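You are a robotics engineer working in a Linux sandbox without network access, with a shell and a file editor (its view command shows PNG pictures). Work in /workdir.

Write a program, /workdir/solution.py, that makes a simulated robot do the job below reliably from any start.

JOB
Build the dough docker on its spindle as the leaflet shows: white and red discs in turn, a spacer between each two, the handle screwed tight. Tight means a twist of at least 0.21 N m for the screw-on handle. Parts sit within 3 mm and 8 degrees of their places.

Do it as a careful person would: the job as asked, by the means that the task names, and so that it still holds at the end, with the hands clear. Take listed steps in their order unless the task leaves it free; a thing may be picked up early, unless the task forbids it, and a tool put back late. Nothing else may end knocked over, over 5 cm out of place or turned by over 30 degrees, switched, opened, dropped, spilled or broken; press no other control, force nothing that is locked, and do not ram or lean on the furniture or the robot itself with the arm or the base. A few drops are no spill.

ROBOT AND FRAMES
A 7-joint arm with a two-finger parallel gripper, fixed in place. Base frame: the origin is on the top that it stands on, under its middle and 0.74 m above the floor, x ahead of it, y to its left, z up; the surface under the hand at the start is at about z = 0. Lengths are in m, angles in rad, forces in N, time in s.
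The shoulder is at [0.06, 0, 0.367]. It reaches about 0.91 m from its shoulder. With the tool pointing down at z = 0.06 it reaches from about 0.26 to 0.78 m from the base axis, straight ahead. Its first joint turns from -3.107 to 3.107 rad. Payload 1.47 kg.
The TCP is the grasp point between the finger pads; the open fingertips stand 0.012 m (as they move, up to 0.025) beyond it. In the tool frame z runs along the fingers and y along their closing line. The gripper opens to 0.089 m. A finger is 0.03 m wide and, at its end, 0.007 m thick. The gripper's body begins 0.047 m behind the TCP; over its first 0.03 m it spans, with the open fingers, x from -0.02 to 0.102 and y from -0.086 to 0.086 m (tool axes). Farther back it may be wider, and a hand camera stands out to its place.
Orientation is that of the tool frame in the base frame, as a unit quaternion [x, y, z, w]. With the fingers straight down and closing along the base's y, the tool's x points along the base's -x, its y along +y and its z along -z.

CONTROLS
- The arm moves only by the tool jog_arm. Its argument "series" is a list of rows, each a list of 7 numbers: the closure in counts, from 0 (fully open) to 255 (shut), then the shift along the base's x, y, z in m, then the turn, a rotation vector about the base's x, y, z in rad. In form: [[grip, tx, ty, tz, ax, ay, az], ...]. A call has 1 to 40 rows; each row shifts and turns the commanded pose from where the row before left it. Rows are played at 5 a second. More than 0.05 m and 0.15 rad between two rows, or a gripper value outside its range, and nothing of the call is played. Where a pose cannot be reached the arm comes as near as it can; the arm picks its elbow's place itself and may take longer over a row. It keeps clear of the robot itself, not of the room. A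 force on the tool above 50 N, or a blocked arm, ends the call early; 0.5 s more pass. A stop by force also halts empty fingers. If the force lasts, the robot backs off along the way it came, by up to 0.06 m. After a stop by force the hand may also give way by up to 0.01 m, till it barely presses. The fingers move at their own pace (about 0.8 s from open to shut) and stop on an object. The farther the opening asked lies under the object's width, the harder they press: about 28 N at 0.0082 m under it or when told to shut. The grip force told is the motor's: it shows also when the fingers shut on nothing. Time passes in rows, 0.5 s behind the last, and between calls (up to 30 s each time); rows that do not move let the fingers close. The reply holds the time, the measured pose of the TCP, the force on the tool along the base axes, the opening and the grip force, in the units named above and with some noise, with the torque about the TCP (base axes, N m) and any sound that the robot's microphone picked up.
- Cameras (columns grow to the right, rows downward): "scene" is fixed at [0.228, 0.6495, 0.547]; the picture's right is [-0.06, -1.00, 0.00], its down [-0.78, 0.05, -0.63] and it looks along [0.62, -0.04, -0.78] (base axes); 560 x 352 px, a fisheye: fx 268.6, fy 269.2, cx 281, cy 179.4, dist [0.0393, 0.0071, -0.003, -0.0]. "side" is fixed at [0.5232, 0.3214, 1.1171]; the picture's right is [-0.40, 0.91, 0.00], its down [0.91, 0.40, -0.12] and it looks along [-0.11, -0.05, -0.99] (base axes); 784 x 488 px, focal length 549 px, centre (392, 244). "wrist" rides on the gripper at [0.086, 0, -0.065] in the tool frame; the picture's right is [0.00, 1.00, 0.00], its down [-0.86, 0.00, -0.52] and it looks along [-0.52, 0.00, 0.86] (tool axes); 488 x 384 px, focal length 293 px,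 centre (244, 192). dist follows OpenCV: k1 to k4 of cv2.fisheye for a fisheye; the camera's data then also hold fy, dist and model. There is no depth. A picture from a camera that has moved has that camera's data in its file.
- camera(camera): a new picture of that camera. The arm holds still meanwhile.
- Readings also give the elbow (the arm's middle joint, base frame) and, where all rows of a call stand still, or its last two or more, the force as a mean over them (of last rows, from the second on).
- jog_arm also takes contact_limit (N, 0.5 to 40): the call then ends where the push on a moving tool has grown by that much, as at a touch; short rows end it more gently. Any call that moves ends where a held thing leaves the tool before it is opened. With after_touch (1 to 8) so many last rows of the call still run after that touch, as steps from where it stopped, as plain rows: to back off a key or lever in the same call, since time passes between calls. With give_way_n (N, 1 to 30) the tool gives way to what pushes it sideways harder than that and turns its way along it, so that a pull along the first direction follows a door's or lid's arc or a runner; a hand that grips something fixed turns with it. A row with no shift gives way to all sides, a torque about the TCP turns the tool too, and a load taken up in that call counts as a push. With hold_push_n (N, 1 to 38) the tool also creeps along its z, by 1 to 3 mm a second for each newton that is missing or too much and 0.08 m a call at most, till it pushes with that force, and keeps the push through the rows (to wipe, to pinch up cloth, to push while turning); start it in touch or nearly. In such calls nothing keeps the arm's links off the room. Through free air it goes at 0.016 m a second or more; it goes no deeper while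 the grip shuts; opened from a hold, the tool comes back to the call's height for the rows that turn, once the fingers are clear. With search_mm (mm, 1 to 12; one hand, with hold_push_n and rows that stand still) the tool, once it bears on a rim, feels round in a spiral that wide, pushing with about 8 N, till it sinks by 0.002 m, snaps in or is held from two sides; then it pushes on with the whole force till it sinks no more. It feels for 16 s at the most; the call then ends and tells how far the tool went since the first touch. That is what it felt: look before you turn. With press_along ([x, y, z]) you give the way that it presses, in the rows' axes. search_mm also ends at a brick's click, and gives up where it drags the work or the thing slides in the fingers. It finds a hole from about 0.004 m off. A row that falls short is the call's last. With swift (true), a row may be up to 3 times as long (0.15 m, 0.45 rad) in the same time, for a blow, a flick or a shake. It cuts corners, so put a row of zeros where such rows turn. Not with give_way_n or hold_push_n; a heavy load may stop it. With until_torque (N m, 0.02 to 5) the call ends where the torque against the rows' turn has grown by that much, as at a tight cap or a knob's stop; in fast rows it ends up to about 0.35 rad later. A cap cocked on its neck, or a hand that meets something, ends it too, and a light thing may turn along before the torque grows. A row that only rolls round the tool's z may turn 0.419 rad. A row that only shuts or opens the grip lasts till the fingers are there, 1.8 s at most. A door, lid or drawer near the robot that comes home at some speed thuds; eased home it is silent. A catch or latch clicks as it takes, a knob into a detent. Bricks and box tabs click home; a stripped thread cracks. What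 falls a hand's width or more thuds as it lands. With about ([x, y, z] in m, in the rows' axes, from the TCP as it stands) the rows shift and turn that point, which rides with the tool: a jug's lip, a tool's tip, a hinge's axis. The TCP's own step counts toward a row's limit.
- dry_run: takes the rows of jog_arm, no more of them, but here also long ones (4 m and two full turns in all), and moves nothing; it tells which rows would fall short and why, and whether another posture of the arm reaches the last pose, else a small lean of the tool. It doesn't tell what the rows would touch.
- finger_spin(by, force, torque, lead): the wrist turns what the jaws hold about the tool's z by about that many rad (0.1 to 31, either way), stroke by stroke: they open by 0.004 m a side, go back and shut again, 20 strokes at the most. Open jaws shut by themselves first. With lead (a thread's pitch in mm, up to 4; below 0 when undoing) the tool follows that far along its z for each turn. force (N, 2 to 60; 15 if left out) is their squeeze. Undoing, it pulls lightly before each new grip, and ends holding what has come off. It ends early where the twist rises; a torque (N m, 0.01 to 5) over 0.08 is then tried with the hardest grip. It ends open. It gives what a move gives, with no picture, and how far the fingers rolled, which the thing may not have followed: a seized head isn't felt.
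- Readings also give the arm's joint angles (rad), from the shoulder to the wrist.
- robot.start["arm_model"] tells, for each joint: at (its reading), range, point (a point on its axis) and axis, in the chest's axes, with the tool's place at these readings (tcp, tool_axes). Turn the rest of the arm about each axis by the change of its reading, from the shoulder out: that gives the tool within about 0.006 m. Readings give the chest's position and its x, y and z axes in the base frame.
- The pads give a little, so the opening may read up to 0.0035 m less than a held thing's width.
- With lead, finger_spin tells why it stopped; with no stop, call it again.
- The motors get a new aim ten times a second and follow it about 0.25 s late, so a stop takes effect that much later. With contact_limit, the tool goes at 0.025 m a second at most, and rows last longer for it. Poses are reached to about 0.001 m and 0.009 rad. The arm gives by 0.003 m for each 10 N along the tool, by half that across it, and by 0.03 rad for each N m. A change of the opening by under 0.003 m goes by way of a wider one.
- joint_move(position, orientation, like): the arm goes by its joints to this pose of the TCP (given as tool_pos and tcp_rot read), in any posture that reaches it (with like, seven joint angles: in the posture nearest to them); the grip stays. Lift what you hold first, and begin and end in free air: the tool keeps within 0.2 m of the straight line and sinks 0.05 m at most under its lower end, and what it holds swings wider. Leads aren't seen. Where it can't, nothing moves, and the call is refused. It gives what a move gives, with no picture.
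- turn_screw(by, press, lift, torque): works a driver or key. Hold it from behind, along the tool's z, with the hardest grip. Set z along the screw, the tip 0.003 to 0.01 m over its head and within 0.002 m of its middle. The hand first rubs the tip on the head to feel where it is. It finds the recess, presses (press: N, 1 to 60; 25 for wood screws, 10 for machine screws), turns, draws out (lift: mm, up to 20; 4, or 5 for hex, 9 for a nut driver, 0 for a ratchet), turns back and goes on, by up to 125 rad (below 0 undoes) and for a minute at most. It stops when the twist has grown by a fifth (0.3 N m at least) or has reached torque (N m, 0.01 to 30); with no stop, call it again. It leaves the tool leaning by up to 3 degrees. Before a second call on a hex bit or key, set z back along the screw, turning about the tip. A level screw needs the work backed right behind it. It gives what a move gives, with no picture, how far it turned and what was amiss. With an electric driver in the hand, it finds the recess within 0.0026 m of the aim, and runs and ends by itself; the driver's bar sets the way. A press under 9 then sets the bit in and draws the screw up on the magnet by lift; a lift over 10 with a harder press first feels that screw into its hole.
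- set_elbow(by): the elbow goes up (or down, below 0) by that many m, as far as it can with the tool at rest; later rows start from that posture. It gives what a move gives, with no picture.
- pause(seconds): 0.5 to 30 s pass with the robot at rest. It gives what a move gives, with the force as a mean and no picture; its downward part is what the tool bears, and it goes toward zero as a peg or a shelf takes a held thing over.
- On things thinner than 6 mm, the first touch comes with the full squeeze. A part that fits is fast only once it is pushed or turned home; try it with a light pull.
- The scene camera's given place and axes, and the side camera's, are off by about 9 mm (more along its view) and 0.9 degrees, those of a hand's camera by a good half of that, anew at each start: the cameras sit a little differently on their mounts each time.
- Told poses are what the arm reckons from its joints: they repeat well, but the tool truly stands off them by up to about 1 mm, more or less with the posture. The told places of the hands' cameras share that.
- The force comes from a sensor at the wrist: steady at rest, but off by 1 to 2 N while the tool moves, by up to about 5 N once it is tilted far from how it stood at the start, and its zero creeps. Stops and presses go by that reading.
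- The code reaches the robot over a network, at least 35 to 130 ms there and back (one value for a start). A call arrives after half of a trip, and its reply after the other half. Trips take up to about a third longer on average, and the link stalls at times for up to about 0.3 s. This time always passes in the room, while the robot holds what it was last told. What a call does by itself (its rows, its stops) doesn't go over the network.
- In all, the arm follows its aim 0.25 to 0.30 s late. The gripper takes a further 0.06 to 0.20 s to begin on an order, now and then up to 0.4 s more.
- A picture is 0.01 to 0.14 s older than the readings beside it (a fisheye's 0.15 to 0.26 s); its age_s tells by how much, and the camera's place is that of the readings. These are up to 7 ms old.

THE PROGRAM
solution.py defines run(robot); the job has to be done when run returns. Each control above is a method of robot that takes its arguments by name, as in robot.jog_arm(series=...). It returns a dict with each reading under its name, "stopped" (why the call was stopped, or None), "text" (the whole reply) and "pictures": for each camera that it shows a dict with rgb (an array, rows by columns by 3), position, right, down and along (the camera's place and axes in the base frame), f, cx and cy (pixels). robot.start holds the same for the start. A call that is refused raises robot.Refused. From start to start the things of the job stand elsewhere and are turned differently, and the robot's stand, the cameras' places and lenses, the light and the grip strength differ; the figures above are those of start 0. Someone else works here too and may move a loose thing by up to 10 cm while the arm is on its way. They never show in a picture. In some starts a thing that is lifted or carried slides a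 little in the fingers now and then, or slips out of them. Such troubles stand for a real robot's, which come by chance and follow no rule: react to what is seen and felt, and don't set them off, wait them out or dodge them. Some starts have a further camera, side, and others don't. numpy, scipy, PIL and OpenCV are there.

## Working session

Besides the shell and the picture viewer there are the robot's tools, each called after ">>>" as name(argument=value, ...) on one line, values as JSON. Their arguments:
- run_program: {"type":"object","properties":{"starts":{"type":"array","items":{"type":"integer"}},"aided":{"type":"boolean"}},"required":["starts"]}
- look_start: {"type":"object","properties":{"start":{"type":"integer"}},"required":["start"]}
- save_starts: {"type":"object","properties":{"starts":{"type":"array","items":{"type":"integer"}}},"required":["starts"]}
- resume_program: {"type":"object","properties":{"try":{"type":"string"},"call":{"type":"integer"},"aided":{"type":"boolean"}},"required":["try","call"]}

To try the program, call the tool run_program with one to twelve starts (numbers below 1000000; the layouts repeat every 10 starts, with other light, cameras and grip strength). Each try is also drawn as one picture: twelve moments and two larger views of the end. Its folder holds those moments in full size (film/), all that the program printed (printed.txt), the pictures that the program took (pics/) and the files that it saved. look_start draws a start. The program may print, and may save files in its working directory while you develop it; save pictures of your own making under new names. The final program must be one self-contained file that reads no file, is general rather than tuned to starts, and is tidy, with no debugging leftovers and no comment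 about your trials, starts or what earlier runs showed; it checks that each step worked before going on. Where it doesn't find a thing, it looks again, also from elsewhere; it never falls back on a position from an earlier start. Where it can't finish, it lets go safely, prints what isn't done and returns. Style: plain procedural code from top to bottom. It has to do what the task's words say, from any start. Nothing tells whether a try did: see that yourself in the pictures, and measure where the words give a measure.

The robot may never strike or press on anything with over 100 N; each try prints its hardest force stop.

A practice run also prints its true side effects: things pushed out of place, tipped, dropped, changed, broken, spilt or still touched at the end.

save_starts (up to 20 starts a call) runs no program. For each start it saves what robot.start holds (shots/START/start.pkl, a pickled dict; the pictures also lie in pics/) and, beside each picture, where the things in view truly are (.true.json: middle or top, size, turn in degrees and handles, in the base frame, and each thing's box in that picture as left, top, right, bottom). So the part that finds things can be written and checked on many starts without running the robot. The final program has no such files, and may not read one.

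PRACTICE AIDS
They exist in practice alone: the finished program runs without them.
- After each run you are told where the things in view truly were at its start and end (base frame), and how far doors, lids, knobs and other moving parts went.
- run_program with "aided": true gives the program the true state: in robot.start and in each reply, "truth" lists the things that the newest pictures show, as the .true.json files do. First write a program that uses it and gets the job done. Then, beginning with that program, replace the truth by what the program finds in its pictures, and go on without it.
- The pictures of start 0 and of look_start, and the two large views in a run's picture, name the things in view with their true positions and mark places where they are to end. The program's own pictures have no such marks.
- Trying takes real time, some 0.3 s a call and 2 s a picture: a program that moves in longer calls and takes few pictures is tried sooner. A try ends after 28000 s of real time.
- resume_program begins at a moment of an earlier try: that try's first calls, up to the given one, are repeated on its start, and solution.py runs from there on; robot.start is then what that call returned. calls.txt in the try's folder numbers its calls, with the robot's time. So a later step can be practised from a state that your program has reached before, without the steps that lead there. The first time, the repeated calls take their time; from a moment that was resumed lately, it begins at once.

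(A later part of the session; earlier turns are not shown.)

```bash
cd /workdir && ls && ls src w && wc -l src/*.py && cat w/build.sh && cat w/resume.py
```

```text
pics
runs
shots
solution.py
src
start0
w
src:
a_head.py
b_move.py
c_see.py
d_find.py
e_plan.py
f_survey.py
g_pick.py
h_mount.py
y_run.py

w:
a.png
b.png
ba0.py
brief.sh
build.sh
dev.py
drops.py
e1.py
e2.py
e3.py
e4.py
e5.py
e6.py
e7.py
e8.py
ed.py
final_v1.py
harness.py
k.py
lib0.py
lint.py
m_scene.png
m_side.png
m_wrist.png
mont.py
o1.txt
o2.txt
odd.sh
r.py
resume.py
s1.py
s11909.png
s11909b.png
s2.py
s977.png
seq.py
sheet.py
t1.py
t10.py
t11.py
t12.py
t13.py
t14.py
t15.py
t16.py
t17.py
t18.py
t19.py
t2.py
t20.py
t21.py
t22.py
t23.py
t24.py
t25.py
t26.py
t27.py
t28.py
t29.py
t3.py
t30.py
t4.py
t5.py
t6.py
t7.py
t8.py
t9.py
vis0.py
vis1.py
z.py
  129 src/a_head.py
   95 src/b_move.py
  255 src/c_see.py
  215 src/d_find.py
  222 src/e_plan.py
  151 src/f_survey.py
  193 src/g_pick.py
  240 src/h_mount.py
   31 src/y_run.py
 1531 total
#!/bin/bash
# build.sh [final | extra files...]
cd /workdir
if [ "$1" = final ]; then cat src/[a-y]_*.py | grep -v '#D$' > solution.py; else cat src/[a-y]_*.py "$@" w/harness.py > solution.py; fi
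python -c "import ast;ast.parse(open('/workdir/solution.py').read())"
# usage: python w/resume.py RUN KEY [python statements]  -> writes w/r.py to be appended after the sources
import sys,pickle,base64,zlib
from types import SimpleNamespace as Record
K=pickle.load(open(f'/workdir/runs/{sys.argv[1]}/kept.pkl','rb'))
if len(sys.argv)<3: print([(k,round(v['spindle'].stack_top,4)) for k,v in K.items() if k.startswith('w_')]); sys.exit()
st=dict(K[sys.argv[2]]); st.pop('reading',None); st.setdefault('held',None); st.setdefault('handle_fell',False); st.setdefault('offset',st['mount'][:3]*0)
blob=base64.b64encode(zlib.compress(pickle.dumps(st))).decode()
extra=sys.argv[3] if len(sys.argv)>3 else 'pass'
open('/workdir/w/r.py','w').write(f'''
import base64,zlib,pickle
def run(robot):
    w = Record(robot=robot, **pickle.loads(zlib.decompress(base64.b64decode("{blob}"))))
    note(w, robot.start); count = 99
    {extra}
    done = int(round((w.spindle.stack_top - COLLAR_TOP) / 0.011)); to_do = (ORDER + ["handle"])[done:][:count]
    keep("state", {{k: v for k, v in vars(w).items() if k != "robot"}})
    try:
        while to_do:
            add_part(w, to_do[0]); to_do.pop(0)
        print("Done")
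    except Trouble as trouble:
        let_go(w); print("Not done", trouble)
''')
```

```bash
cd /workdir && cat src/a_head.py src/b_move.py src/c_see.py
```

```text
"""Builds the dough docker: white and red pin discs in turn, a spacer between each two, the handle on top.

The wrist camera finds the parts and is calibrated on them. Each part is gripped, measured in the
fingers, lined up with the spindle and guided down it; the handle is then screwed tight.
Lengths are in m and angles in rad. A pose is a pair: position and matrix of axes, in the base frame.
"""
from types import SimpleNamespace as Record

import cv2
import numpy as np
from scipy.optimize import least_squares
from scipy.spatial.transform import Rotation

ORDER = ["white", "spacer", "red", "spacer", "white", "spacer", "red", "spacer", "white", "spacer", "red"]
NAME = {"white": "white disc", "red": "red disc", "spacer": "spacer", "handle": "handle", "toppled": "handle"}
TIGHT, THREAD_PITCH = 0.3, 1.25  # N m, with a margin over the 0.21 asked for; mm

# The parts. A loose part's origin is its middle; the spindle's is on the table, under its axis.
# "toppled" is the handle lying on its side, with x toward its threaded end.
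# A part that can only be reached with the hand leaning past FIRM_TILT is put down nearby and gripped anew.
HEIGHT = {"white": 0.012, "red": 0.012, "spacer": 0.010, "handle": 0.077, "toppled": 0.0275}
RADIUS = {"white": 0.029, "red": 0.029, "spacer": 0.016, "handle": 0.016, "toppled": 0.04}
GRIP_WIDTH = {"white": 0.0565, "red": 0.0565, "spacer": 0.0315, "handle": 0.0255, "toppled": 0.0255}
FIRM_TILT = {"white": 0.3, "red": 0.3, "spacer": 0.6, "handle": 0.0, "toppled": -1.0}
TOPPLE = Rotation.from_euler("y", -92, degrees=True).as_matrix()
PIN_PHASE = {"white": 0.0, "red": np.pi / 12}
HOLDER_HALF, HOLDER_TOP = 0.078, 0.056
COLLAR_TOP, SHAFT_TOP, STUD_TOP = 0.0885, 0.2082, 0.227
LEAFLET_WIDTH, LEAFLET_LENGTH, LEAFLET_SLOPE = 0.42, 0.297, 1.10

# The robot.
SHOULDER = np.array([0.06, 0.0, 0.367])
UPPER_ARM, FOREARM, WRIST_BACK, WRIST_ASIDE = 0.2977, 0.3512, 0.247, 0.076
WRIST_NEAREST, WRIST_FARTHEST = 0.16, 0.643
FULL_OPENING, PALM = 0.0887, 0.047
CAMERA_PLACE = np.array([0.0863, 0.0, -0.0645])
CAMERA_AXES = np.array([[0.0, 1.0, 0.0], [-0.856, 0.0, -0.517], [-0.517, 0.0, 0.856]]).T
UP = np.array([0.0, 0.0, 1.0])

SAFE_HEIGHT = 0.37  # of the TCP, above everything on the table
HOVER = 0.255  # of a part's underside while it is measured over the spindle
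STANDOFF = 0.085  # from a grip, for the close look
HANDLE_GRIP = 0.022  # above the handle's middle
UPRIGHT_TILT = 0.9  # of the hand, in a grip that can stand a toppled handle up
MAP_CELL = 0.005


class Trouble(Exception):
    """A step that can't be finished."""


# ---------------------------------------------------------------- geometry

def unit(v):
    return v / np.linalg.norm(v, axis=-1, keepdims=True)


def wrap(angle, period=2 * np.pi):
    return (angle + period / 2) % period - period / 2


def turn(vector):
    return cv2.Rodrigues(np.asarray(vector, float))[0]


def turn_vector(axes):
    return Rotation.from_matrix(axes).as_rotvec()


def about_z(angle):
    return turn(angle * UP)


def heading(angle):
    angle = np.asarray(angle, float)
    return np.stack([np.cos(angle), np.sin(angle), 0 * angle], -1)


def yaw_of(axes):
    return np.arctan2(axes[1, 0], axes[0, 0])


def swing_to(a, b):
    """The shortest turn that takes direction a to direction b."""
    axis = np.cross(a, b)
    return axis / max(np.linalg.norm(axis), 1e-9) * np.arctan2(np.linalg.norm(axis), a @ b)


def hand_axes(yaw, tilt=0.0):
    """Tool axes pointing down with the camera on the side `yaw`; a positive tilt raises the camera."""
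    return about_z(yaw) @ np.diag([1.0, -1.0, -1.0]) @ turn([0, tilt, 0])


def azimuth(p):
    return np.arctan2(p[1] - SHOULDER[1], p[0] - SHOULDER[0])


def distance_out(p):
    return np.hypot(p[0] - SHOULDER[0], p[1] - SHOULDER[1])


def to_polar(pose):
    """Distance, azimuth and height about the first joint, the wrist's twist, and the sideways and inward lean."""
    p, axes = pose
    local = about_z(-azimuth(p)) @ axes
    lean = swing_to(-UP, local[:, 2])
    return np.array([distance_out(p), azimuth(p), p[2], yaw_of(turn(-lean) @ local), lean[0], lean[1]])


def from_polar(polar):
    r, az, z, twist, sideways, inward = polar
    p = SHOULDER * [1, 1, 0] + r * heading(az) + z * UP
    return p, about_z(az) @ turn([sideways, inward, 0]) @ hand_axes(twist)


def wrist_point(pose):
    p, axes = pose
    out = heading(azimuth(p))
    return p - WRIST_BACK * axes[:, 2] - WRIST_ASIDE * unit(out - (out @ axes[:, 2]) * axes[:, 2])


def stretch(pose):
    return np.linalg.norm(wrist_point(pose) - SHOULDER)


def fingertip(opening):
    """How far the fingertips stand beyond the TCP; they advance as they close."""
    return np.sqrt(0.055 ** 2 - (opening / 2 - 0.0089) ** 2) - 0.03


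# ---------------------------------------------------------------- moving

def note(w, reply, trust=1.0):
    """Takes in a reply. The aim follows the measured pose slowly in free moves, which evens out joint play."""
    w.reading = reply
    w.pose = np.array(reply["tool_pos"]) + w.offset, Rotation.from_quat(reply["tcp_rot"]).as_matrix()
    p, axes = w.aim
    w.aim = p + trust * (w.pose[0] - p), turn(trust * turn_vector(w.pose[1] @ axes.T)) @ axes


def rows_through(start, poses, grip, step):
    rows = []
    for pose in poses:
        way, rotation = pose[0] - start[0], turn_vector(pose[1] @ start[1].T)
        n = int(max(1, np.ceil(np.linalg.norm(way) / step), np.ceil(np.linalg.norm(rotation) / 0.145)))
        rows += [[grip, *(way / n).tolist(), *(rotation / n).tolist()]] * n
        start = pose
    return rows


def move(w, poses, step=0.048, **options):
    """Goes through the poses in straight lines and settles. Returns whether it got to the end."""
    rows = rows_through(w.aim, poses, w.grip, step) + [[w.grip, 0, 0, 0, 0, 0, 0]]
    for first in range(0, len(rows), 40):
        reply = w.robot.jog_arm(series=rows[first:first + 40], **options)
        if reply["stopped"] or "out of reach" in reply["text"]:
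            note(w, reply)
            if np.linalg.norm(w.pose[0] - poses[-1][0]) > 0.003 or reply["stopped"]:
                return False
            return first + 40 >= len(rows)
    w.aim = poses[-1]
    note(w, reply, 0.3)
    return True


def shift(w, vector, **options):
    return move(w, [(w.aim[0] + vector, w.aim[1])], **options)


def counts(opening):
    return int(round(255 * (1 - np.clip(opening / FULL_OPENING, 0, 1))))


def set_fingers(w, opening):
    w.grip = counts(opening)
    note(w, w.robot.jog_arm(series=[[w.grip, 0, 0, 0, 0, 0, 0]] * 3), 0.0)
    return w.reading["width"]


def sweep(poses):
    """A path through the poses that swings round the base, leaning the hand where the elbow would fold up."""
    path = []
    for start, goal in zip(poses, poses[1:]):
        a, b = to_polar(start), to_polar(goal)
        d = b - a
        length = np.linalg.norm([d[0], d[1] * max(a[0], b[0]), d[2]])
        n = int(np.ceil(max(length / 0.042, (abs(d[1] + d[3]) + np.linalg.norm(d[4:])) / 0.14, 1)))
        for i in range(1, n):
            polar = a + d * i / n
            while stretch(from_polar(polar)) < WRIST_NEAREST and polar[5] < 0.7:
                polar[5] += 0.02
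            path.append(from_polar(polar))
        path.append(goal)
    return path


def raised(pose, z):
    """The pose lifted to at least height z, leaning as far as the arm then needs."""
    polar = to_polar(pose)
    polar[2] = max(polar[2], z)
    while stretch(from_polar(polar)) < WRIST_NEAREST and polar[5] < 0.7:
        polar[5] += 0.02
    while stretch(from_polar(polar)) > WRIST_FARTHEST - 0.005:
        polar[0] -= 0.005
    return from_polar(polar)


def take_plain_posture(w):
    """Brings the hand high up, camera outward, with the elbow straight above the line from shoulder to wrist."""
    az = float(np.clip(azimuth(w.aim[0]), -1.3, 1.3))
    for _ in range(2):
        if w.aim[0][2] > 0.32 or move(w, sweep([w.aim, raised(w.aim, 0.33)])):
            break
        shift(w, 0.04 * (heading(azimuth(w.aim[0])) + UP), contact_limit=10)
    for r in (0.42, 0.5, 0.36) if w.aim[0][2] > 0.3 else ():
        p, axes = from_polar([r, az, 0.42, 0, 0, -0.3])
        try:
            reply = w.robot.joint_move(position=p.tolist(), orientation=Rotation.from_matrix(axes).as_quat().tolist(),
                                       like=[az, -0.4, 0.0, 2.3, 0.0, 1.0, 0.0])
        except w.robot.Refused:
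            continue
        note(w, reply)
        return
    move(w, sweep([w.aim, from_polar([0.42, az, 0.42, 0, 0, -0.3])]))


# ---------------------------------------------------------------- pictures

def view_of(picture, opening, mount):
    """A wrist picture with its camera and a mask, `clear`, of what the fingers don't cover."""
    u, _, vt = np.linalg.svd(np.c_[picture["right"], picture["down"], picture["along"]])
    view = Record(told=(np.array(picture["position"], float), u @ vt), f=picture["f"],
                  centre=np.array([picture["cx"], picture["cy"]]) - 0.5,
                  image=cv2.GaussianBlur(picture["rgb"].astype(np.float32), (0, 0), 0.6))
    axes = view.told[1] @ CAMERA_AXES.T
    view.tool = view.told[0] - axes @ CAMERA_PLACE, axes
    view.tones = np.log(view.image + 10)
    place_camera(view, mount)
    view.clear = np.zeros(view.image.shape[:2], np.float32)
    view.clear[3:-3, 3:-3] = 1
    tip = fingertip(opening)
    for side in (-1, 1):
        finger = np.array([[x, side * (opening / 2 + y), z] for x in (-0.016, 0.017)
                           for y, z in ((0, tip), (0.008, tip), (0, tip - 0.065), (0.035, tip - 0.065))])
        corners = project(view, view.tool[0] + finger @ axes.T)
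        cv2.fillConvexPoly(view.clear, cv2.convexHull(corners.round().astype(np.int32)), 0)
    return view


def place_camera(view, mount):
    """Sets the view's camera off its told pose by `mount`: a shift and a turn in the camera's own axes."""
    p, axes = view.told
    view.eye, view.axes = p + axes @ mount[:3], axes @ turn(mount[3:])


def project(view, points):
    q = (points - view.eye) @ view.axes
    return view.centre + view.f * q[..., :2] / np.maximum(q[..., 2:], 1e-3)


def sample(image, pixels, method=cv2.INTER_LINEAR):
    """The image's values at the pixels, and zero outside it."""
    grid = np.clip(pixels, -9, 9999).reshape(len(pixels), -1, 2).astype(np.float32)
    return cv2.remap(image, grid, None, method).reshape(pixels.shape[:-1] + image.shape[2:])


def plan_of(view, z, cell):
    """The pixels of a level grid at height z over what the view shows nearby, and the grid's points."""
    rows, columns = view.clear.shape
    corners = np.array([[0, 0], [columns, 0], [0, rows], [columns, rows]])
    rays = unit(np.c_[(corners - view.centre) / view.f, np.ones(4)] @ view.axes.T)
    ends = view.eye[:2] + rays[:, :2] * view.eye[2] / np.maximum(-rays[:, 2:], 0.3)
    low = np.clip(np.minimum(ends.min(0), view.eye[:2]), view.eye[:2] - 0.5, None)
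    high = np.clip(np.maximum(ends.max(0), view.eye[:2]), None, view.eye[:2] + 0.5)
    x, y = np.meshgrid(np.arange(low[0], high[0], cell), np.arange(low[1], high[1], cell))
    points = np.dstack([x, y, 0 * x + z])
    return project(view, points), points


def smoothed(view, cell):
    return cv2.GaussianBlur(view.tones, (0, 0), max(0.4 * cell * view.f / view.eye[2], 0.3))


def stencil(radius, cell):
    """The offsets of a square filter's cells, as complex numbers."""
    steps = np.arange(-int(radius / cell), int(radius / cell) + 1) * cell
    return steps[None] + 1j * steps[:, None]


def filtered(plan, kernel):
    return cv2.filter2D(plan, -1, kernel.astype(np.float32), borderType=cv2.BORDER_CONSTANT)


def edge_field(view, pixels, cell):
    """Per grid cell, the direction across its edge as a doubled angle; faint edges count for little."""
    plan = sample(smoothed(view, cell), pixels)
    gx, gy = cv2.Sobel(plan, -1, 1, 0) / 8, cv2.Sobel(plan, -1, 0, 1) / 8
    weight = cv2.erode(sample(view.clear, pixels), None, iterations=2) / ((gx ** 2 + gy ** 2).sum(2) + 0.003)
    return (gx ** 2 - gy ** 2).sum(2) * weight, (2 * gx * gy).sum(2) * weight


def match_edges(field, weight, normal):
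    """Per grid cell, how well the edges round it run like a pattern given by its weights and normals."""
    kernel = weight / weight.sum() * unit_complex(normal) ** 2
    return filtered(field[0], kernel.real) + filtered(field[1], kernel.imag)


def unit_complex(z):
    return z / np.maximum(abs(z), 1e-9)


def peaks(score, least, most=12):
    rows, columns = np.nonzero((score > least) & (score == cv2.dilate(score, np.ones((15, 15)))))
    return sorted(zip(rows, columns), key=lambda at: -score[at])[:most]


# ---------------------------------------------------------------- outlines of the things

# An outline is a list of pieces (points, tangents, visible) in the thing's frame, as seen from `eye` in that frame.

def circle(radius, z, count):
    normals = heading((np.arange(count) + 0.5) * 2 * np.pi / count)
    return radius * normals + z * UP, np.cross(UP, normals), normals


def square(half, z, count, share):
    normals = np.repeat(heading(np.arange(4) * np.pi / 2), count, 0)
    tangents = np.cross(UP, normals)
    along = np.tile(np.linspace(-share, share, count), 4)[:, None]
    return half * (normals + along * tangents) + z * UP, tangents, normals


def upright(foot, low, high, count):
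    return foot + np.linspace(low, high, count)[:, None] * UP, np.tile(UP, (count, 1))


def seen_through(points, eye, z, radius):
    """Whether the sight lines to the points cross height z within the radius of the axis."""
    crossing = points + (z - points[:, 2:]) / (eye[2] - points[:, 2:]) * (eye - points)
    return np.hypot(crossing[:, 0], crossing[:, 1]) < radius


def behind_post(points, eye, radius, top):
    """Whether an upright post on the axis stands between the eye and the points."""
    way = eye - points
    share = -np.sum(points[:, :2] * way[:, :2], 1) / np.sum(way[:, :2] ** 2, 1)
    nearest = points + np.clip(share, 0, 1)[:, None] * way
    return (np.hypot(nearest[:, 0], nearest[:, 1]) < radius) & (nearest[:, 2] < top + radius)


def disc_outline(eye, phase):
    pieces = [(*circle(0.0189, 0.0057, 48)[:2], True), (*square(0.0073, 0.006, 7, 0.7)[:2], True)]
    pins = heading(phase + np.arange(12) * np.pi / 6)
    across = unit(np.cross(pins, eye - 0.025 * pins))
    edges = [(pins * r + side * across * (0.002 - 0.15 * (r - 0.0245)), pins - 0.15 * side * across)
             for r in (0.0225, 0.0245, 0.0265) for side in (-1, 1)] + [(0.0293 * pins, across)]
    return pieces + [(points, tangents, ~seen_through(points, eye, 0.006, 0.0208)) for points, tangents in edges]


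def spacer_outline(eye):
    outer, inner, top, bottom = 0.0159, 0.0104, 0.0042, -0.0046
    foot, bore = circle(outer, bottom, 48), circle(inner, bottom, 36)
    return [(*circle(outer, top, 48)[:2], True), (*circle(inner, top, 36)[:2], True),
            (*foot[:2], np.sum(foot[2] * unit(eye - foot[0]), 1) > 0.12),
            (*bore[:2], seen_through(bore[0], eye, top, 0.0098))]


def handle_outline(eye):
    half, corner, top, foot = 0.0125, 0.0036, 0.0381, -0.0325

    def facing(piece):
        return np.sum(piece[2] * unit(eye - piece[0]), 1) > 0.1

    crown, base = square(half, top, 6, 0.65), square(half, foot, 6, 0.5)
    flange, sole, arcs = circle(0.015, foot, 36), circle(0.015, foot - 0.006, 36), circle(corner, top, 12)
    arcs = arcs[0] + np.sign(arcs[2]) * (half - corner), arcs[1], arcs[2]
    aside, end_on = np.hypot(eye[0], eye[1]), unit(eye - top * UP)[2] > 0.1
    pieces = [(*crown[:2], facing(crown) | end_on), (*base[:2], facing(base)), (*arcs[:2], facing(arcs) != end_on),
              (*flange[:2], facing(flange)), (*sole[:2], facing(sole))]
    for side in (-1, 1):
        normal = about_z(side * np.arccos(min(0.014 / aside, 1))) @ unit(eye * [1, 1, 0])
        flank = np.sign(normal) * (half - corner) + corner * normal
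        pieces.append((*upright(flank, -0.026, 0.032, 16), aside > 0.2 * eye[2]))
    return pieces


def spindle_outline(eye, stack_top):
    half, toward = 0.0068, unit(eye * [1, 1, 0])
    bare = stack_top <= COLLAR_TOP
    tip, shoulder = circle(0.003, STUD_TOP, 16), square(half, SHAFT_TOP, 6, 0.7)
    collar, holder = circle(0.0149, COLLAR_TOP, 36), square(0.077, 0.0557, 14, 0.9)
    pieces = [(*shoulder[:2], ~behind_post(shoulder[0], eye, 0.005, STUD_TOP) & (stack_top < SHAFT_TOP)),
              (*collar[:2], ~behind_post(collar[0], eye, 0.011, STUD_TOP) & bare),
              (*holder[:2], ~behind_post(holder[0], eye, 0.016 if bare else 0.031, STUD_TOP if bare else stack_top)),
              (*tip[:2], tip[2] @ toward < -0.3)]
    for x in (-half, half):
        for y in (-half, half):
            points, tangents = upright(np.array([x, y, 0]), 0.095, 0.2, 22)
            outermost = (x * eye[0] > half ** 2) != (y * eye[1] > half ** 2)
            pieces.append((points, tangents, outermost & (points[:, 2] > stack_top + 0.003)))
    return pieces + [(*upright(side * 0.0039 * np.cross(UP, toward), 0.216, 0.223, 6), True) for side in (-1, 1)]


def outline(thing, eye):
    """Points on the edges that the eye can see, and their tangents, in the base frame."""
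    p, axes = thing.pose
    axes = axes @ TOPPLE if thing.kind == "toppled" else axes
    local = (eye - p) @ axes
    if thing.kind == "spindle":
        pieces = spindle_outline(local, thing.stack_top)
    elif thing.kind in ("handle", "toppled"):
        pieces = handle_outline(local)
    elif thing.kind == "spacer":
        pieces = spacer_outline(local)
    else:
        pieces = disc_outline(local, PIN_PHASE[thing.kind])
    visible = np.concatenate([np.broadcast_to(shown, len(points)) for points, _, shown in pieces])
    points, tangents = (np.vstack([piece[i] for piece in pieces])[visible] for i in (0, 1))
    if getattr(thing, "threaded", False):
        shown = ~behind_post(points, local, 0.009, SHAFT_TOP - p[2])
        points, tangents = points[shown], tangents[shown]
    return p + points @ axes.T, tangents @ axes.T


# ---------------------------------------------------------------- fitting outlines to pictures

def match_outline(view, thing, reach):
    """Looks for an edge within `reach` pixels of each outline point.

    Gives the points, how far each is off its edge in pixels, that offset's gradient in space, and the edges' clarity.
    """
    points, tangents = outline(thing, view.eye)
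    pixels = project(view, points)
    along = unit(project(view, points + 1e-4 * tangents) - pixels + 1e-12)
    across = along @ [[0, 1], [-1, 0]]
    steps = np.arange(-reach - 1.5, reach + 1.6, 0.5)
    grid = pixels[:, None, None] + steps[:, None, None] * across[:, None, None] + np.c_[-1:2] * along[:, None, None]
    profile = sample(view.image, grid, cv2.INTER_CUBIC).mean(2)
    slope, steps = np.linalg.norm(profile[:, 2:] - profile[:, :-2], axis=2), steps[2:-2]
    before, here, after = slope[:, :-2], slope[:, 1:-1], slope[:, 2:]
    merit = here * (here >= before) * (here > after) * np.exp(-0.5 * (steps / reach) ** 2)
    best = np.arange(len(points)), merit.argmax(1)
    bend = np.minimum(before[best] - 2 * here[best] + after[best], -1e-6)
    offset = np.clip(-steps[best[1]] - 0.25 * (before[best] - after[best]) / bend, -reach - 1, reach + 1)
    clarity = np.minimum(here[best] / (4 + 0.12 * profile.mean((1, 2))), 1) * (merit[best] > 0)
    q = (points - view.eye) @ view.axes
    depth = np.maximum(q[:, 2:], 1e-3)
    gradient = view.f / depth * np.c_[across, -np.sum(across * q[:, :2], 1, keepdims=True) / depth] @ view.axes.T
    shown = sample(view.clear, grid[:, [0, -1], 1]).min(1) > 0.9
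    return Record(points=points[shown], offset=offset[shown], gradient=gradient[shown], clarity=clarity[shown],
                  share=shown.mean())


def edge_weights(match, offset, reach):
    return match.clarity ** 2 / (1 + (offset / (0.3 * reach)) ** 2) / 0.7 ** 2


def levers(match, pivot):
    """How the offsets change as the outline shifts, and turns about the pivot."""
    return np.c_[match.gradient, np.cross(match.points - pivot, match.gradient)]


def fit(view, thing, spread, reaches=(4, 3, 2, 1.5), frame=np.eye(3)):
    """A copy of the thing, moved onto the picture's edges. `spread` is how unsure its pose is in the given frame."""
    found = Record(**vars(thing))
    to_frame = np.kron(np.eye(2), frame.T)
    stiffness = to_frame.T @ np.diag(np.asarray(spread, float) ** -2) @ to_frame
    for reach in reaches:
        p, axes = found.pose
        match = match_outline(view, found, reach)
        slopes, step = levers(match, p), np.zeros(6)
        drift = np.r_[p - thing.pose[0], turn_vector(axes @ thing.pose[1].T)]
        for _ in range(3):
            weighted = slopes.T * edge_weights(match, match.offset + slopes @ step, reach)
            step = -np.linalg.solve(weighted @ slopes + stiffness, weighted @ match.offset + stiffness @ drift)
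        found.pose = p + step[:3], turn(step[3:]) @ axes
    agreement = match.clarity * np.exp(-((match.offset + slopes @ step) / 0.7) ** 2)
    found.score, found.share = agreement.sum() / max(len(agreement), 40), match.share
    return found
```

```bash
cd /workdir && cat src/d_find.py src/e_plan.py
```

```text
# ---------------------------------------------------------------- finding the things

ON_TABLE = [0.004, 0.004, 0.0001, 0.002, 0.002, 0.3]  # how unsure a resting part is: shifts, then turns


def best_fit(view, things, *settings):
    return max((fit(view, thing, *settings) for thing in things), key=lambda found: found.score)


def hues(view):
    tones = cv2.GaussianBlur(view.tones, (0, 0), 1.5)
    return tones[..., [0, 2]] - tones[..., 1:2]


def learn_colours(w, views):
    """The hues of the grey holder and of the table round it, in this light."""
    def typical(offsets):
        pixels = [project(view, w.spindle.pose[0] + offsets) for view in views]
        return np.median(np.vstack([sample(hues(view), at)[sample(view.clear, at) > 0.9]
                                    for view, at in zip(views, pixels)]), 0)
    w.grey = typical(circle(0.055, HOLDER_TOP, 40)[0])
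    w.table_hue = typical(circle(0.14, 0, 60)[0]) - w.grey


def mark_colours(w, view):
    """Masks of the picture: table and brown wood."""
    hue = hues(view) - w.grey
    depth = np.clip(hue @ w.table_hue / (w.table_hue @ w.table_hue), 0.5, 2.0)
    table = np.linalg.norm(hue - depth[..., None] * w.table_hue, axis=2) < 0.025 + 0.04 * depth
    view.table = view.clear * table
    view.brown = view.clear * (~table & (hue[..., 0] > 0.08) & (hue[..., 1] < -0.3 * hue[..., 0]))


def spot_holder(view, stack_top):
    """Likely poses of the spindle, from the square top of its holder."""
    cell = 0.003
    pixels, points = plan_of(view, HOLDER_TOP, cell)
    field = edge_field(view, pixels, cell)
    yaws, scores = np.arange(30) * np.pi / 60, []
    for yaw in yaws:
        at = stencil(0.115, cell) * np.exp(-1j * yaw)
        on_edge = np.exp(-((np.maximum(abs(at.real), abs(at.imag)) - 0.077) / cell) ** 2)
        scores.append(match_edges(field, on_edge, np.where(abs(at.real) > abs(at.imag), 1, 1j) * np.exp(1j * yaw)))
    score, best = np.max(scores, 0), np.argmax(scores, 0)
    guesses = [Record(kind="spindle", pose=(points[at] * [1, 1, 0], about_z(yaws[best[at]])), stack_top=stack_top)
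               for at in peaks(score, 0.3, 3)]
    found = [fit(view, guess, [0.004, 0.004, 0.005, 0.012, 0.012, 0.1], (5, 4, 3, 2, 1.5)) for guess in guesses]
    return [thing for thing in found if thing.score > 0.55 and thing.share > 0.55]


def spot_discs(view, floor):
    """Discs lying at height `floor`, from the twelvefold beat of their pins."""
    cell = 0.00125
    pixels, points = plan_of(view, floor + 0.006, cell)
    plan = sample(smoothed(view, cell), pixels) @ np.float32([[1, 0.3], [-1, 0.3], [0, 0.3]])
    at = stencil(0.03, cell)
    band = np.exp(-((abs(at) - 0.0245) / 0.003) ** 2)
    band /= band.sum()
    wave = band * unit_complex(at) ** 12
    beat = filtered(plan, wave.real) + 1j * filtered(plan, wave.imag)
    variance = filtered(plan ** 2, band) - filtered(plan, band) ** 2
    score = np.sqrt(2 * abs(beat) ** 2 / (np.maximum(variance, 0) + 0.004)).max(2).astype(np.float32)
    found = []
    for at in peaks(score * sample(view.clear, pixels), 0.35):
        hub = np.median(sample(view.tones, project(view, points[at] + circle(0.0145, 0.006, 24)[0])), 0)
        kind = "red" if hub[0] - hub[1] > 0.25 else "white"
        yaws = np.angle(beat[at][int(kind == "white")]) / 12 - PIN_PHASE[kind] + np.arange(3) * np.pi / 6
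        found.append(best_fit(view, [Record(kind=kind, pose=(points[at], about_z(yaw))) for yaw in yaws], ON_TABLE))
    return [thing for thing in found if thing.score > 0.55 and thing.share > 0.6]


def spot_spacers(view, floor):
    """Spacers lying at height `floor`, from the two circles of their top."""
    cell = 0.00125
    pixels, points = plan_of(view, floor + 0.01, cell)
    at = stencil(0.019, cell)
    rims = np.exp(-((abs(at) - 0.0158) / cell) ** 2) + np.exp(-((abs(at) - 0.0105) / cell) ** 2)
    score = match_edges(edge_field(view, pixels, cell), rims, at)
    found = []
    for at in peaks(score, 0.5):
        sight = (points[at] - view.eye) / (view.eye[2] - points[at][2]) * [1, 1, 0]
        middles = [points[at] - 0.005 * UP + drop * sight for drop in (0, 0.005, 0.01)]
        found.append(best_fit(view, [Record(kind="spacer", pose=(p, np.eye(3))) for p in middles], ON_TABLE, (2, 1.5)))
    return found


def spot_handles(view, floor):
    """Handles standing at height `floor`, from a narrow brown patch all along their axis."""
    cell = 0.003
    _, points = plan_of(view, floor, cell)
    plans = [sample(view.brown, project(view, points + z * UP)) for z in (0.012, 0.03, 0.05, 0.07)]
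    score = np.min([cv2.blur(plan, (7, 7)) for plan in plans], 0) - cv2.blur(np.mean(plans, 0), (25, 25))
    found = []
    for at in peaks(score, 0.35, 4):
        middle = points[at] + HEIGHT["handle"] / 2 * UP
        guesses = [Record(kind="handle", pose=(middle, about_z(yaw))) for yaw in np.arange(6) * np.pi / 12]
        found.append(best_fit(view, guesses, ON_TABLE))
        if found[-1].score < 0.55 and np.linalg.norm(middle - view.eye) < 0.3:
            found.append(best_fit(view, guesses, ON_TABLE, (10, 8, 6, 4, 3, 2, 1.5)))
    return [thing for thing in found if thing.score > 0.44 and thing.share > 0.6]


def fit_toppled(view, guess):
    """Fits a lying handle. Its score also counts the colours: wood all along, and bare steel at the threaded end."""
    found = fit(view, guess, ON_TABLE, (6, 4, 3, 2, 1.5))
    p, axes = found.pose
    wood = np.array([[x, y, 0.012] for x in np.linspace(-0.034, 0.026, 9) for y in (-0.008, 0.008)])
    steel = np.array([[x, y, 0.015] for x in (0.033, 0.036) for y in (-0.004, 0, 0.004)])
    wood, steel = project(view, p + wood @ axes.T), project(view, p + steel @ axes.T)
    colours = sample(view.brown, wood).mean() + sample(view.clear - view.table - 1.5 * view.brown, steel).mean()
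    found.score = 0.7 * found.score + 0.2 * colours
    return found


def spot_toppled(view, floor):
    """Handles lying at height `floor`, from a brown bar that stands alone."""
    cell = 0.003
    pixels, points = plan_of(view, floor + 0.02, cell)
    plan, yaws, scores = sample(view.brown, pixels), np.arange(18) * np.pi / 18, []
    for yaw in yaws:
        at = stencil(0.065, cell) * np.exp(-1j * yaw)
        bar, frame = (abs(at.real) < 0.034) & (abs(at.imag) < 0.012), (abs(at.real) < 0.055) & (abs(at.imag) < 0.03)
        scores.append(filtered(plan, bar / bar.sum() - (frame & ~bar) / (frame & ~bar).sum()))
    score, best, found = np.max(scores, 0), np.argmax(scores, 0), []
    for at in peaks(score, 0.4, 3):
        middle = points[at] + (HEIGHT["toppled"] / 2 - 0.02) * UP
        fits = [fit_toppled(view, Record(kind="toppled", pose=(middle + ahead * heading(yaw), about_z(yaw))))
                for yaw in yaws[best[at]] + np.r_[-0.1, 0, 0.1, np.pi - 0.1, np.pi, np.pi + 0.1]
                for ahead in (-0.007, -0.002, 0.003, 0.008, 0.013)]
        found.append(max(fits, key=lambda thing: thing.score))
        dbg("  TOPPLED", found[-1].pose[0], round(np.degrees(yaw_of(found[-1].pose[1]))), [round(float(max(f.score for f in h)), 2) for h in (fits[:15], fits[15:])]) if found[-1].score > 0.45 else 0  #D
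    return [thing for thing in found if thing.score > 0.56 and thing.share > 0.6]


def table_round(view, thing):
    """The share of table in a ring round the thing's foot."""
    ring = project(view, thing.pose[0] * [1, 1, 0] + circle(RADIUS[thing.kind] + 0.012, 0, 36)[0])
    return sample(view.table, ring).sum() / max(sample(view.clear, ring).sum(), 12)


def on_holder(w, thing):
    u, v, _ = (thing.pose[0] - w.spindle.pose[0]) @ w.spindle.pose[1]
    return max(abs(u), abs(v)) < HOLDER_HALF and np.hypot(u, v) > RADIUS[thing.kind] + 0.008


def spot_parts(w, view, floor):
    """All loose parts that the view shows on the table, or on the holder if `floor` is the height of its top."""
    parts = spot_discs(view, floor)
    handles = spot_handles(view, floor) + (spot_toppled(view, floor) if w.spindle.stack_top > SHAFT_TOP else [])
    for thing in sorted(handles, key=lambda thing: -thing.score) + spot_spacers(view, floor):
        stands_out = thing.score > 0.5 if floor else table_round(view, thing) > 0.55
        alone = all(gap(thing, other) > max(RADIUS[thing.kind], RADIUS[other.kind]) + 0.01 for other in parts)
        if stands_out and alone:
            parts.append(thing)
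    return [thing for thing in parts if on_holder(w, thing) == (floor > 0) and not hidden(w, view, thing.pose[0])]


def hidden(w, view, point):
    """Whether the stack or the leaflet stands between the camera and the point, where no loose part can show."""
    foot, top = w.spindle.pose[0], w.spindle.stack_top
    if top > COLLAR_TOP and behind_post(point[None] - foot, view.eye - foot, 0.025, top - 0.025)[0]:
        return True
    if w.leaflet is None:
        return False
    corner, side, top = on_leaflet(w.leaflet[None], np.array([0, 1, 0]), np.array([0, 0, 1]))[0]
    directions = np.c_[side - corner, top - corner, point - view.eye]
    across, up, share = np.linalg.lstsq(directions, point - corner, rcond=None)[0]
    return abs(across) < LEAFLET_WIDTH / 2 and 0 < up < LEAFLET_LENGTH + 0.04 and -0.03 < share < 1


def gap(a, b):
    return np.linalg.norm((a.pose[0] - b.pose[0])[:2])


def on_leaflet(guesses, across, up):
    """Points of the sheet, for each guess (x, y, yaw) of the middle of its foot and the way it leans."""
    foot, away = guesses[:, None] * [1, 1, 0], heading(guesses[:, None, 2])
    slope = np.cos(LEAFLET_SLOPE) * away + np.sin(LEAFLET_SLOPE) * UP
    return foot + across[:, None] * np.cross(UP, away) + up[:, None] * slope


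def leaflet_contrast(views, guesses, margin):
    """How much brighter the views are just inside the border of each guessed sheet than just outside it."""
    long, short = np.linspace(-0.45, 0.45, 10) * LEAFLET_WIDTH, np.linspace(0.07, 0.93, 7) * LEAFLET_LENGTH

    def border(grown):
        side = 0 * short + LEAFLET_WIDTH / 2 + grown
        return on_leaflet(guesses, np.r_[long, long, -side, side],
                          np.r_[0 * long - grown, 0 * long + LEAFLET_LENGTH + grown, short, short])

    inner, outer, total = border(-margin), border(margin), 0
    normal = np.cos(LEAFLET_SLOPE) * UP - np.sin(LEAFLET_SLOPE) * heading(guesses[:, 2])
    for view in views:
        both = np.dstack([smoothed(view, margin)[..., 2], view.clear])
        inside, outside = sample(both, project(view, inner)), sample(both, project(view, outer))
        shown = inside[..., 1] * outside[..., 1] > 0.99
        contrast = shown * np.clip(inside[..., 0] - outside[..., 0] - 0.1, -0.3, 0.3)
        total += contrast.sum(1) * (np.sum((view.eye - guesses * [1, 1, 0]) * normal, 1) > 0.03)
    return total


def find_leaflet(w, views):
    """Where the leaflet stands, facing the holder, as (x, y, yaw), or None."""
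    grid = np.meshgrid(np.arange(0.09, 0.42, 0.025), np.arange(-0.3, 0.31, 0.04), np.arange(48) * np.pi / 24)
    back, aside, yaw = (axis.reshape(-1, 1) for axis in grid)
    away = heading(yaw[:, 0])
    guesses = w.spindle.pose[0] * [1, 1, 0] + back * away + aside * np.cross(UP, away) + yaw * UP
    nudges = np.stack(np.meshgrid(*[[-1, 0, 1]] * 3), -1).reshape(-1, 3) * [1, 1, 5]
    for margin, kept in ((0.025, 200), (0.018, 100), (0.013, 50), (0.01, 20), (0.007, 20)):
        best = guesses[np.argsort(-leaflet_contrast(views, guesses, margin))[:kept]]
        guesses = (best[:, None] + 0.5 * margin * nudges).reshape(-1, 3)
    contrast = leaflet_contrast(views, guesses, 0.007)
    return guesses[contrast.argmax()] if contrast.max() > 2 else None


# ---------------------------------------------------------------- keeping clear

def hand_balls(opening):
    """Balls (x, y, z, radius) in the tool frame that cover the fingers, the gripper's body and the camera."""
    tip, half = fingertip(opening), opening / 2
    side = [[x, half + 0.004 + 0.1 * back, tip - back, 0.005 + 0.1 * back]
            for x in (-0.011, 0, 0.011) for back in (0.005, 0.018, 0.032)]
    side += [[0, half + 0.014, tip - 0.05, 0.017], [0, half + 0.026, -0.055, 0.018], [0, 0.045, -0.085, 0.022],
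             [0.004, 0.022, -0.077, 0.028], [0.004, 0.022, -0.115, 0.032]]
    middle = [[-0.042, 0, -0.11, 0.024], [0.094, 0, -0.078, 0.024], [0.066, 0, -0.103, 0.018],
              [0.038, 0, -0.128, 0.018], [0, 0, -0.15, 0.046], [0, 0, -0.2, 0.048], [0, 0, -0.247, 0.055]]
    return np.vstack([side, np.array(side) * [1, -1, 1, 1], middle])


def robot_balls(poses, opening, held=None):
    """The centres and radii of balls that cover the hand, what it holds and the forearm at each of the poses."""
    balls = hand_balls(opening)
    if held:
        ends = (-0.024, 0, 0.024) if held.kind == "handle" else (0,)
        rim = [held.pose[0] + held.pose[1] @ (point + z * UP)
               for point in circle(RADIUS[held.kind] - 0.006, 0, 8)[0] for z in ends]
        balls = np.vstack([balls, np.c_[rim, np.full(len(rim), 0.014 if held.kind == "handle" else 0.006)]])
    centres = []
    for p, axes in poses:
        wrist = wrist_point((p, axes))
        span = np.clip(np.linalg.norm(wrist - SHOULDER), 0.06, UPPER_ARM + FOREARM)
        way, along = unit(wrist - SHOULDER), (span ** 2 + UPPER_ARM ** 2 - FOREARM ** 2) / (2 * span)
        above = np.cross(way, np.cross(UP, heading(azimuth(p))))
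        elbow = SHOULDER + along * way + np.sqrt(max(UPPER_ARM ** 2 - along ** 2, 0)) * above
        centres.append(np.vstack([p + balls[:, :3] @ axes.T, np.linspace(wrist, elbow, 6)]))
    return np.array(centres), np.r_[balls[:, 3], np.full(6, 0.05)]


def beyond(*overshoots):
    """The distance from a solid, given how far a point lies outside each of its faces."""
    overshoots = np.array(overshoots)
    return np.linalg.norm(np.maximum(overshoots, 0), axis=0) + np.minimum(overshoots.max(0), 0)


def room_at(w, points, ignore=None):
    """The distance from each point to the nearest known thing on the table, the robot's own plate included."""
    x, y, z = np.moveaxis(points, -1, 0)
    distances = [beyond(abs(x) - 0.14, abs(y - 0.042) - 0.177, abs(z - 0.08) - 0.02),
                 beyond(np.hypot(x, y) - 0.112, z - 0.1)]
    if w.spindle:
        u, v, _ = np.moveaxis((points - w.spindle.pose[0]) @ w.spindle.pose[1], -1, 0)
        distances += [beyond(abs(u) - HOLDER_HALF, abs(v) - HOLDER_HALF, z - HOLDER_TOP),
                      beyond(np.hypot(u, v) - 0.03, z - w.spindle.stack_top),
                      beyond(np.hypot(u, v) - 0.01, z - STUD_TOP)]
    if w.leaflet is not None:
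        u, v, _ = np.moveaxis((points - w.leaflet * [1, 1, 0]) @ about_z(w.leaflet[2]), -1, 0)
        distances.append(beyond(z * np.cos(LEAFLET_SLOPE) - u * np.sin(LEAFLET_SLOPE), abs(v) - LEAFLET_WIDTH / 2,
                                z - LEAFLET_LENGTH * np.sin(LEAFLET_SLOPE), u - 0.2) - 0.005)
    for part in w.parts:
        if part is not ignore:
            p = part.pose[0]
            distances.append(beyond(np.hypot(x - p[0], y - p[1]) - RADIUS[part.kind], z - p[2] - HEIGHT[part.kind] / 2))
    return np.min(distances, 0)


def table_margin(w, points):
    """How far inside the part of the table that was seen bare the points lie, looked at from above."""
    cells = (points[..., :2] - w.map_corner) / MAP_CELL
    return sample(w.table_map, cells)


def clearance(w, poses, opening, held=None, ignore=None):
    """The least room that the robot has at the poses, and how deeply it dips low over ground that wasn't seen bare."""
    centres, radii = robot_balls(poses, opening, held)
    room = room_at(w, centres, ignore) - radii
    room = np.where(radii > 0.015, np.minimum(room, centres[..., 2] - radii), room)
    doubt = np.minimum(radii + 0.01 - table_margin(w, centres), 0.14 + radii - centres[..., 2])
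    return room.min(), max(doubt.max(), 0)


def in_reach(pose, margin=0.0):
    return WRIST_NEAREST + margin <= stretch(pose) <= WRIST_FARTHEST - margin and abs(to_polar(pose)[3]) < 2.6


def playable(w, poses):
    """Whether the arm says that it can follow the poses."""
    poses = poses[::-1][::len(poses) // 40 + 1][::-1]
    rows = [[w.grip, *(b[0] - a[0]).tolist(), *turn_vector(b[1] @ a[1].T).tolist()]
            for a, b in zip([w.aim] + poses, poses)]
    try:
        return "would fall short" not in w.robot.dry_run(series=rows)
    except w.robot.Refused:
        return False


# ---------------------------------------------------------------- travelling

def ways_to(w, goal):
    """The corners of ways to the goal, the lowest first. A part is carried low where it can be."""
    start, end = to_polar(w.aim), to_polar(goal)
    if w.held and start[2] < 0.16 and end[2] > 0.2:
        for share in (0.65, 0.5, 0.35, 0.2):
            corner = raised(from_polar(start + share * (end - start) * [1, 1, 0, 1, 1, 1]), 0.1)
            yield [corner, raised(corner, end[2])]
    if max(start[2], end[2]) < 0.2:
        yield []
    for z in (0.14, 0.2, 0.26, 0.3, 0.34, SAFE_HEIGHT):
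        yield [raised(pose, z) for pose in (w.aim, goal) if pose[0][2] < z - 0.005]


def route(w, goal):
    """The lowest way to the goal that keeps clear of everything."""
    opening = w.held.width if w.held else FULL_OPENING * (1 - w.grip / 255)
    room_at_ends, doubt_at_ends = clearance(w, [w.aim, goal], opening, w.held)
    for corners in ways_to(w, goal):
        path = sweep([w.aim] + corners + [goal])
        room, doubt = clearance(w, path, opening, w.held)
        if room >= min(0.025, room_at_ends - 0.003) and doubt <= doubt_at_ends + 0.01:
            break
    dbg("  route", [c[0].round(2).tolist() for c in corners], "room %.3f" % room) if w.held else 0  #D
    return path


def travel(w, goal):
    """Goes to the goal. If the arm gets stuck on the way, it unfolds and tries once more from above."""
    if not move(w, route(w, goal)) and "left the tool" not in (w.reading["stopped"] or ""):
        take_plain_posture(w)
        move(w, route(w, goal))


# ---------------------------------------------------------------- choosing a grip

def grip_pose(part, yaw, tilt):
    """Where the hand grips the part: the handle near its top, a flat part with the fingertips just off the ground."""
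    p, axes = part.pose[0], hand_axes(yaw, tilt)
    if part.kind == "handle":
        return p + HANDLE_GRIP * UP, axes
    tip, sine, cosine = fingertip(GRIP_WIDTH[part.kind]), abs(np.sin(tilt)), np.cos(tilt)
    skim = 0.0018 - 0.0004 * min(sine / 0.3, 1)
    level = {"spacer": 0.004, "toppled": 0.016}.get(part.kind, 0.006) - skim
    covered = min(level * cosine / max(sine, 1e-6), (0.03 - level * sine) / cosine)
    ahead = tip * sine - 0.015 * cosine + (covered - level * sine / cosine) / 2
    height = tip * cosine + 0.015 * sine + skim - HEIGHT[part.kind] / 2
    return p - np.sign(tilt) * ahead * heading(yaw) + height * UP, axes


def backed_off(pose, distance):
    return pose[0] - distance * pose[1][:, 2], pose[1]


def grip_yaws(part, tilt):
    """The hand's yaws at which the pads lie flat on the part. On a disc each spans two pins, or one if it leans far."""
    if part.kind == "spacer":
        return azimuth(part.pose[0]) + np.arange(24) * np.pi / 12
    if part.kind == "handle":
        return yaw_of(part.pose[1]) + np.arange(4) * np.pi / 2
    if part.kind == "toppled":
        return yaw_of(part.pose[1]) + np.arange(2) * np.pi
    between = np.pi / 12 * (abs(tilt) <= FIRM_TILT[part.kind])
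    return yaw_of(part.pose[1]) + PIN_PHASE[part.kind] + between + np.arange(12) * np.pi / 6


def opening_for(kind):
    return GRIP_WIDTH[kind] + 0.016


def uprights(part, yaw, tilt):
    """Whether the part is a toppled handle that this grip can stand up again."""
    return part.kind == "toppled" and tilt >= UPRIGHT_TILT and abs(wrap(yaw - yaw_of(part.pose[1]))) < 1


def rate_grip(w, part, yaw, tilt):
    """The grip with its cost, or None if it can't be made. Cheap grips are upright, roomy and well within reach."""
    pose = grip_pose(part, yaw, tilt)
    way_in = [backed_off(pose, distance) for distance in (0, 0.02, 0.05, STANDOFF)]
    if not all(in_reach(step) for step in way_in):
        return None
    way_on = [raised(way_in[-1], z) for z in (0.15, 0.2, 0.25)]
    room, doubt = clearance(w, way_in + way_on, opening_for(part.kind), ignore=part)
    cost = abs(tilt) + 0.02 * abs(to_polar(pose)[3]) + 30 * max(0.014 - room, 0) + 2 * doubt
    cost += 0.3 * (abs(tilt) > FIRM_TILT[part.kind]) + 1.5 * (part.kind == "toppled" and not uprights(part, yaw, tilt))
    cost += 2 * (room < 0.003) + (not all(in_reach(step, 0.004) for step in way_in))
    cost += 15 * max(WRIST_NEAREST + 0.02 - min(map(stretch, way_in)), 0)
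    if room < -0.003:
        return None
    return Record(part=part, yaw=yaw, tilt=tilt, pose=pose, standoff=way_in[-1], room=room, cost=cost)


def grip_options(w, part):
    options = []
    for tilt in (0, 0.1, -0.1, 0.2, -0.2, 0.28, -0.28, 0.36, -0.36, 0.45, -0.45, 0.55, -0.55, 0.7, -0.7, 0.9, -0.9):
        if sum(option.cost < abs(tilt) for option in options) >= 6:
            break
        options += filter(None, [rate_grip(w, part, yaw, tilt) for yaw in grip_yaws(part, tilt)])
    return options


def plan_grip(w, parts):
    """The best grip on any of the parts that the arm can follow, or None."""
    options = sorted((option for part in parts for option in grip_options(w, part)), key=lambda option: option.cost)
    return next((option for option in options[:30] if playable(w, route(w, option.standoff) + [option.pose])), None)


def way_out(w, part):
    """The level shift that takes the part farthest from its neighbours, on the table and within easy reach."""
    ways = 0.06 * heading(np.arange(24) * np.pi / 12)
    tracks = part.pose[0] + np.linspace(0.15, 1, 6)[:, None, None] * ways
    room = np.minimum(np.minimum(room_at(w, tracks, part), table_margin(w, tracks)), 0.09)
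    out = np.linalg.norm((tracks - SHOULDER)[..., :2], axis=2)
    return ways[np.argmax(np.sum(room - np.maximum(abs(out - 0.48) - 0.18, 0), 0))]


def touching_pose(w, part, way):
    """The roomiest pose with the shut fingertips on the part that can be shifted by `way`, or None."""
    top, options = part.pose[0] + HEIGHT[part.kind] / 2 * UP, []
    for tilt in (0, 0.25, -0.25, 0.5, -0.5, 0.8):
        for yaw in azimuth(top) + np.arange(12) * np.pi / 6:
            axes = hand_axes(yaw, tilt)
            touch = top - axes @ [-0.015 * np.sign(tilt), 0, fingertip(0)], axes
            poses = [backed_off(touch, STANDOFF), backed_off(touch, 0.04), touch, (touch[0] + way, axes)]
            room = clearance(w, poses, 0, ignore=part)[0]
            if room > 0 and all(in_reach(pose, 0.004) for pose in poses):
                options.append((0.01 * abs(tilt) + 0.001 * abs(to_polar(touch)[3]) - min(room, 0.012), poses))
    options.sort(key=lambda option: option[0])
    return next((poses[2] for _, poses in options[:10] if playable(w, route(w, poses[0]) + poses[1:])), None)
```

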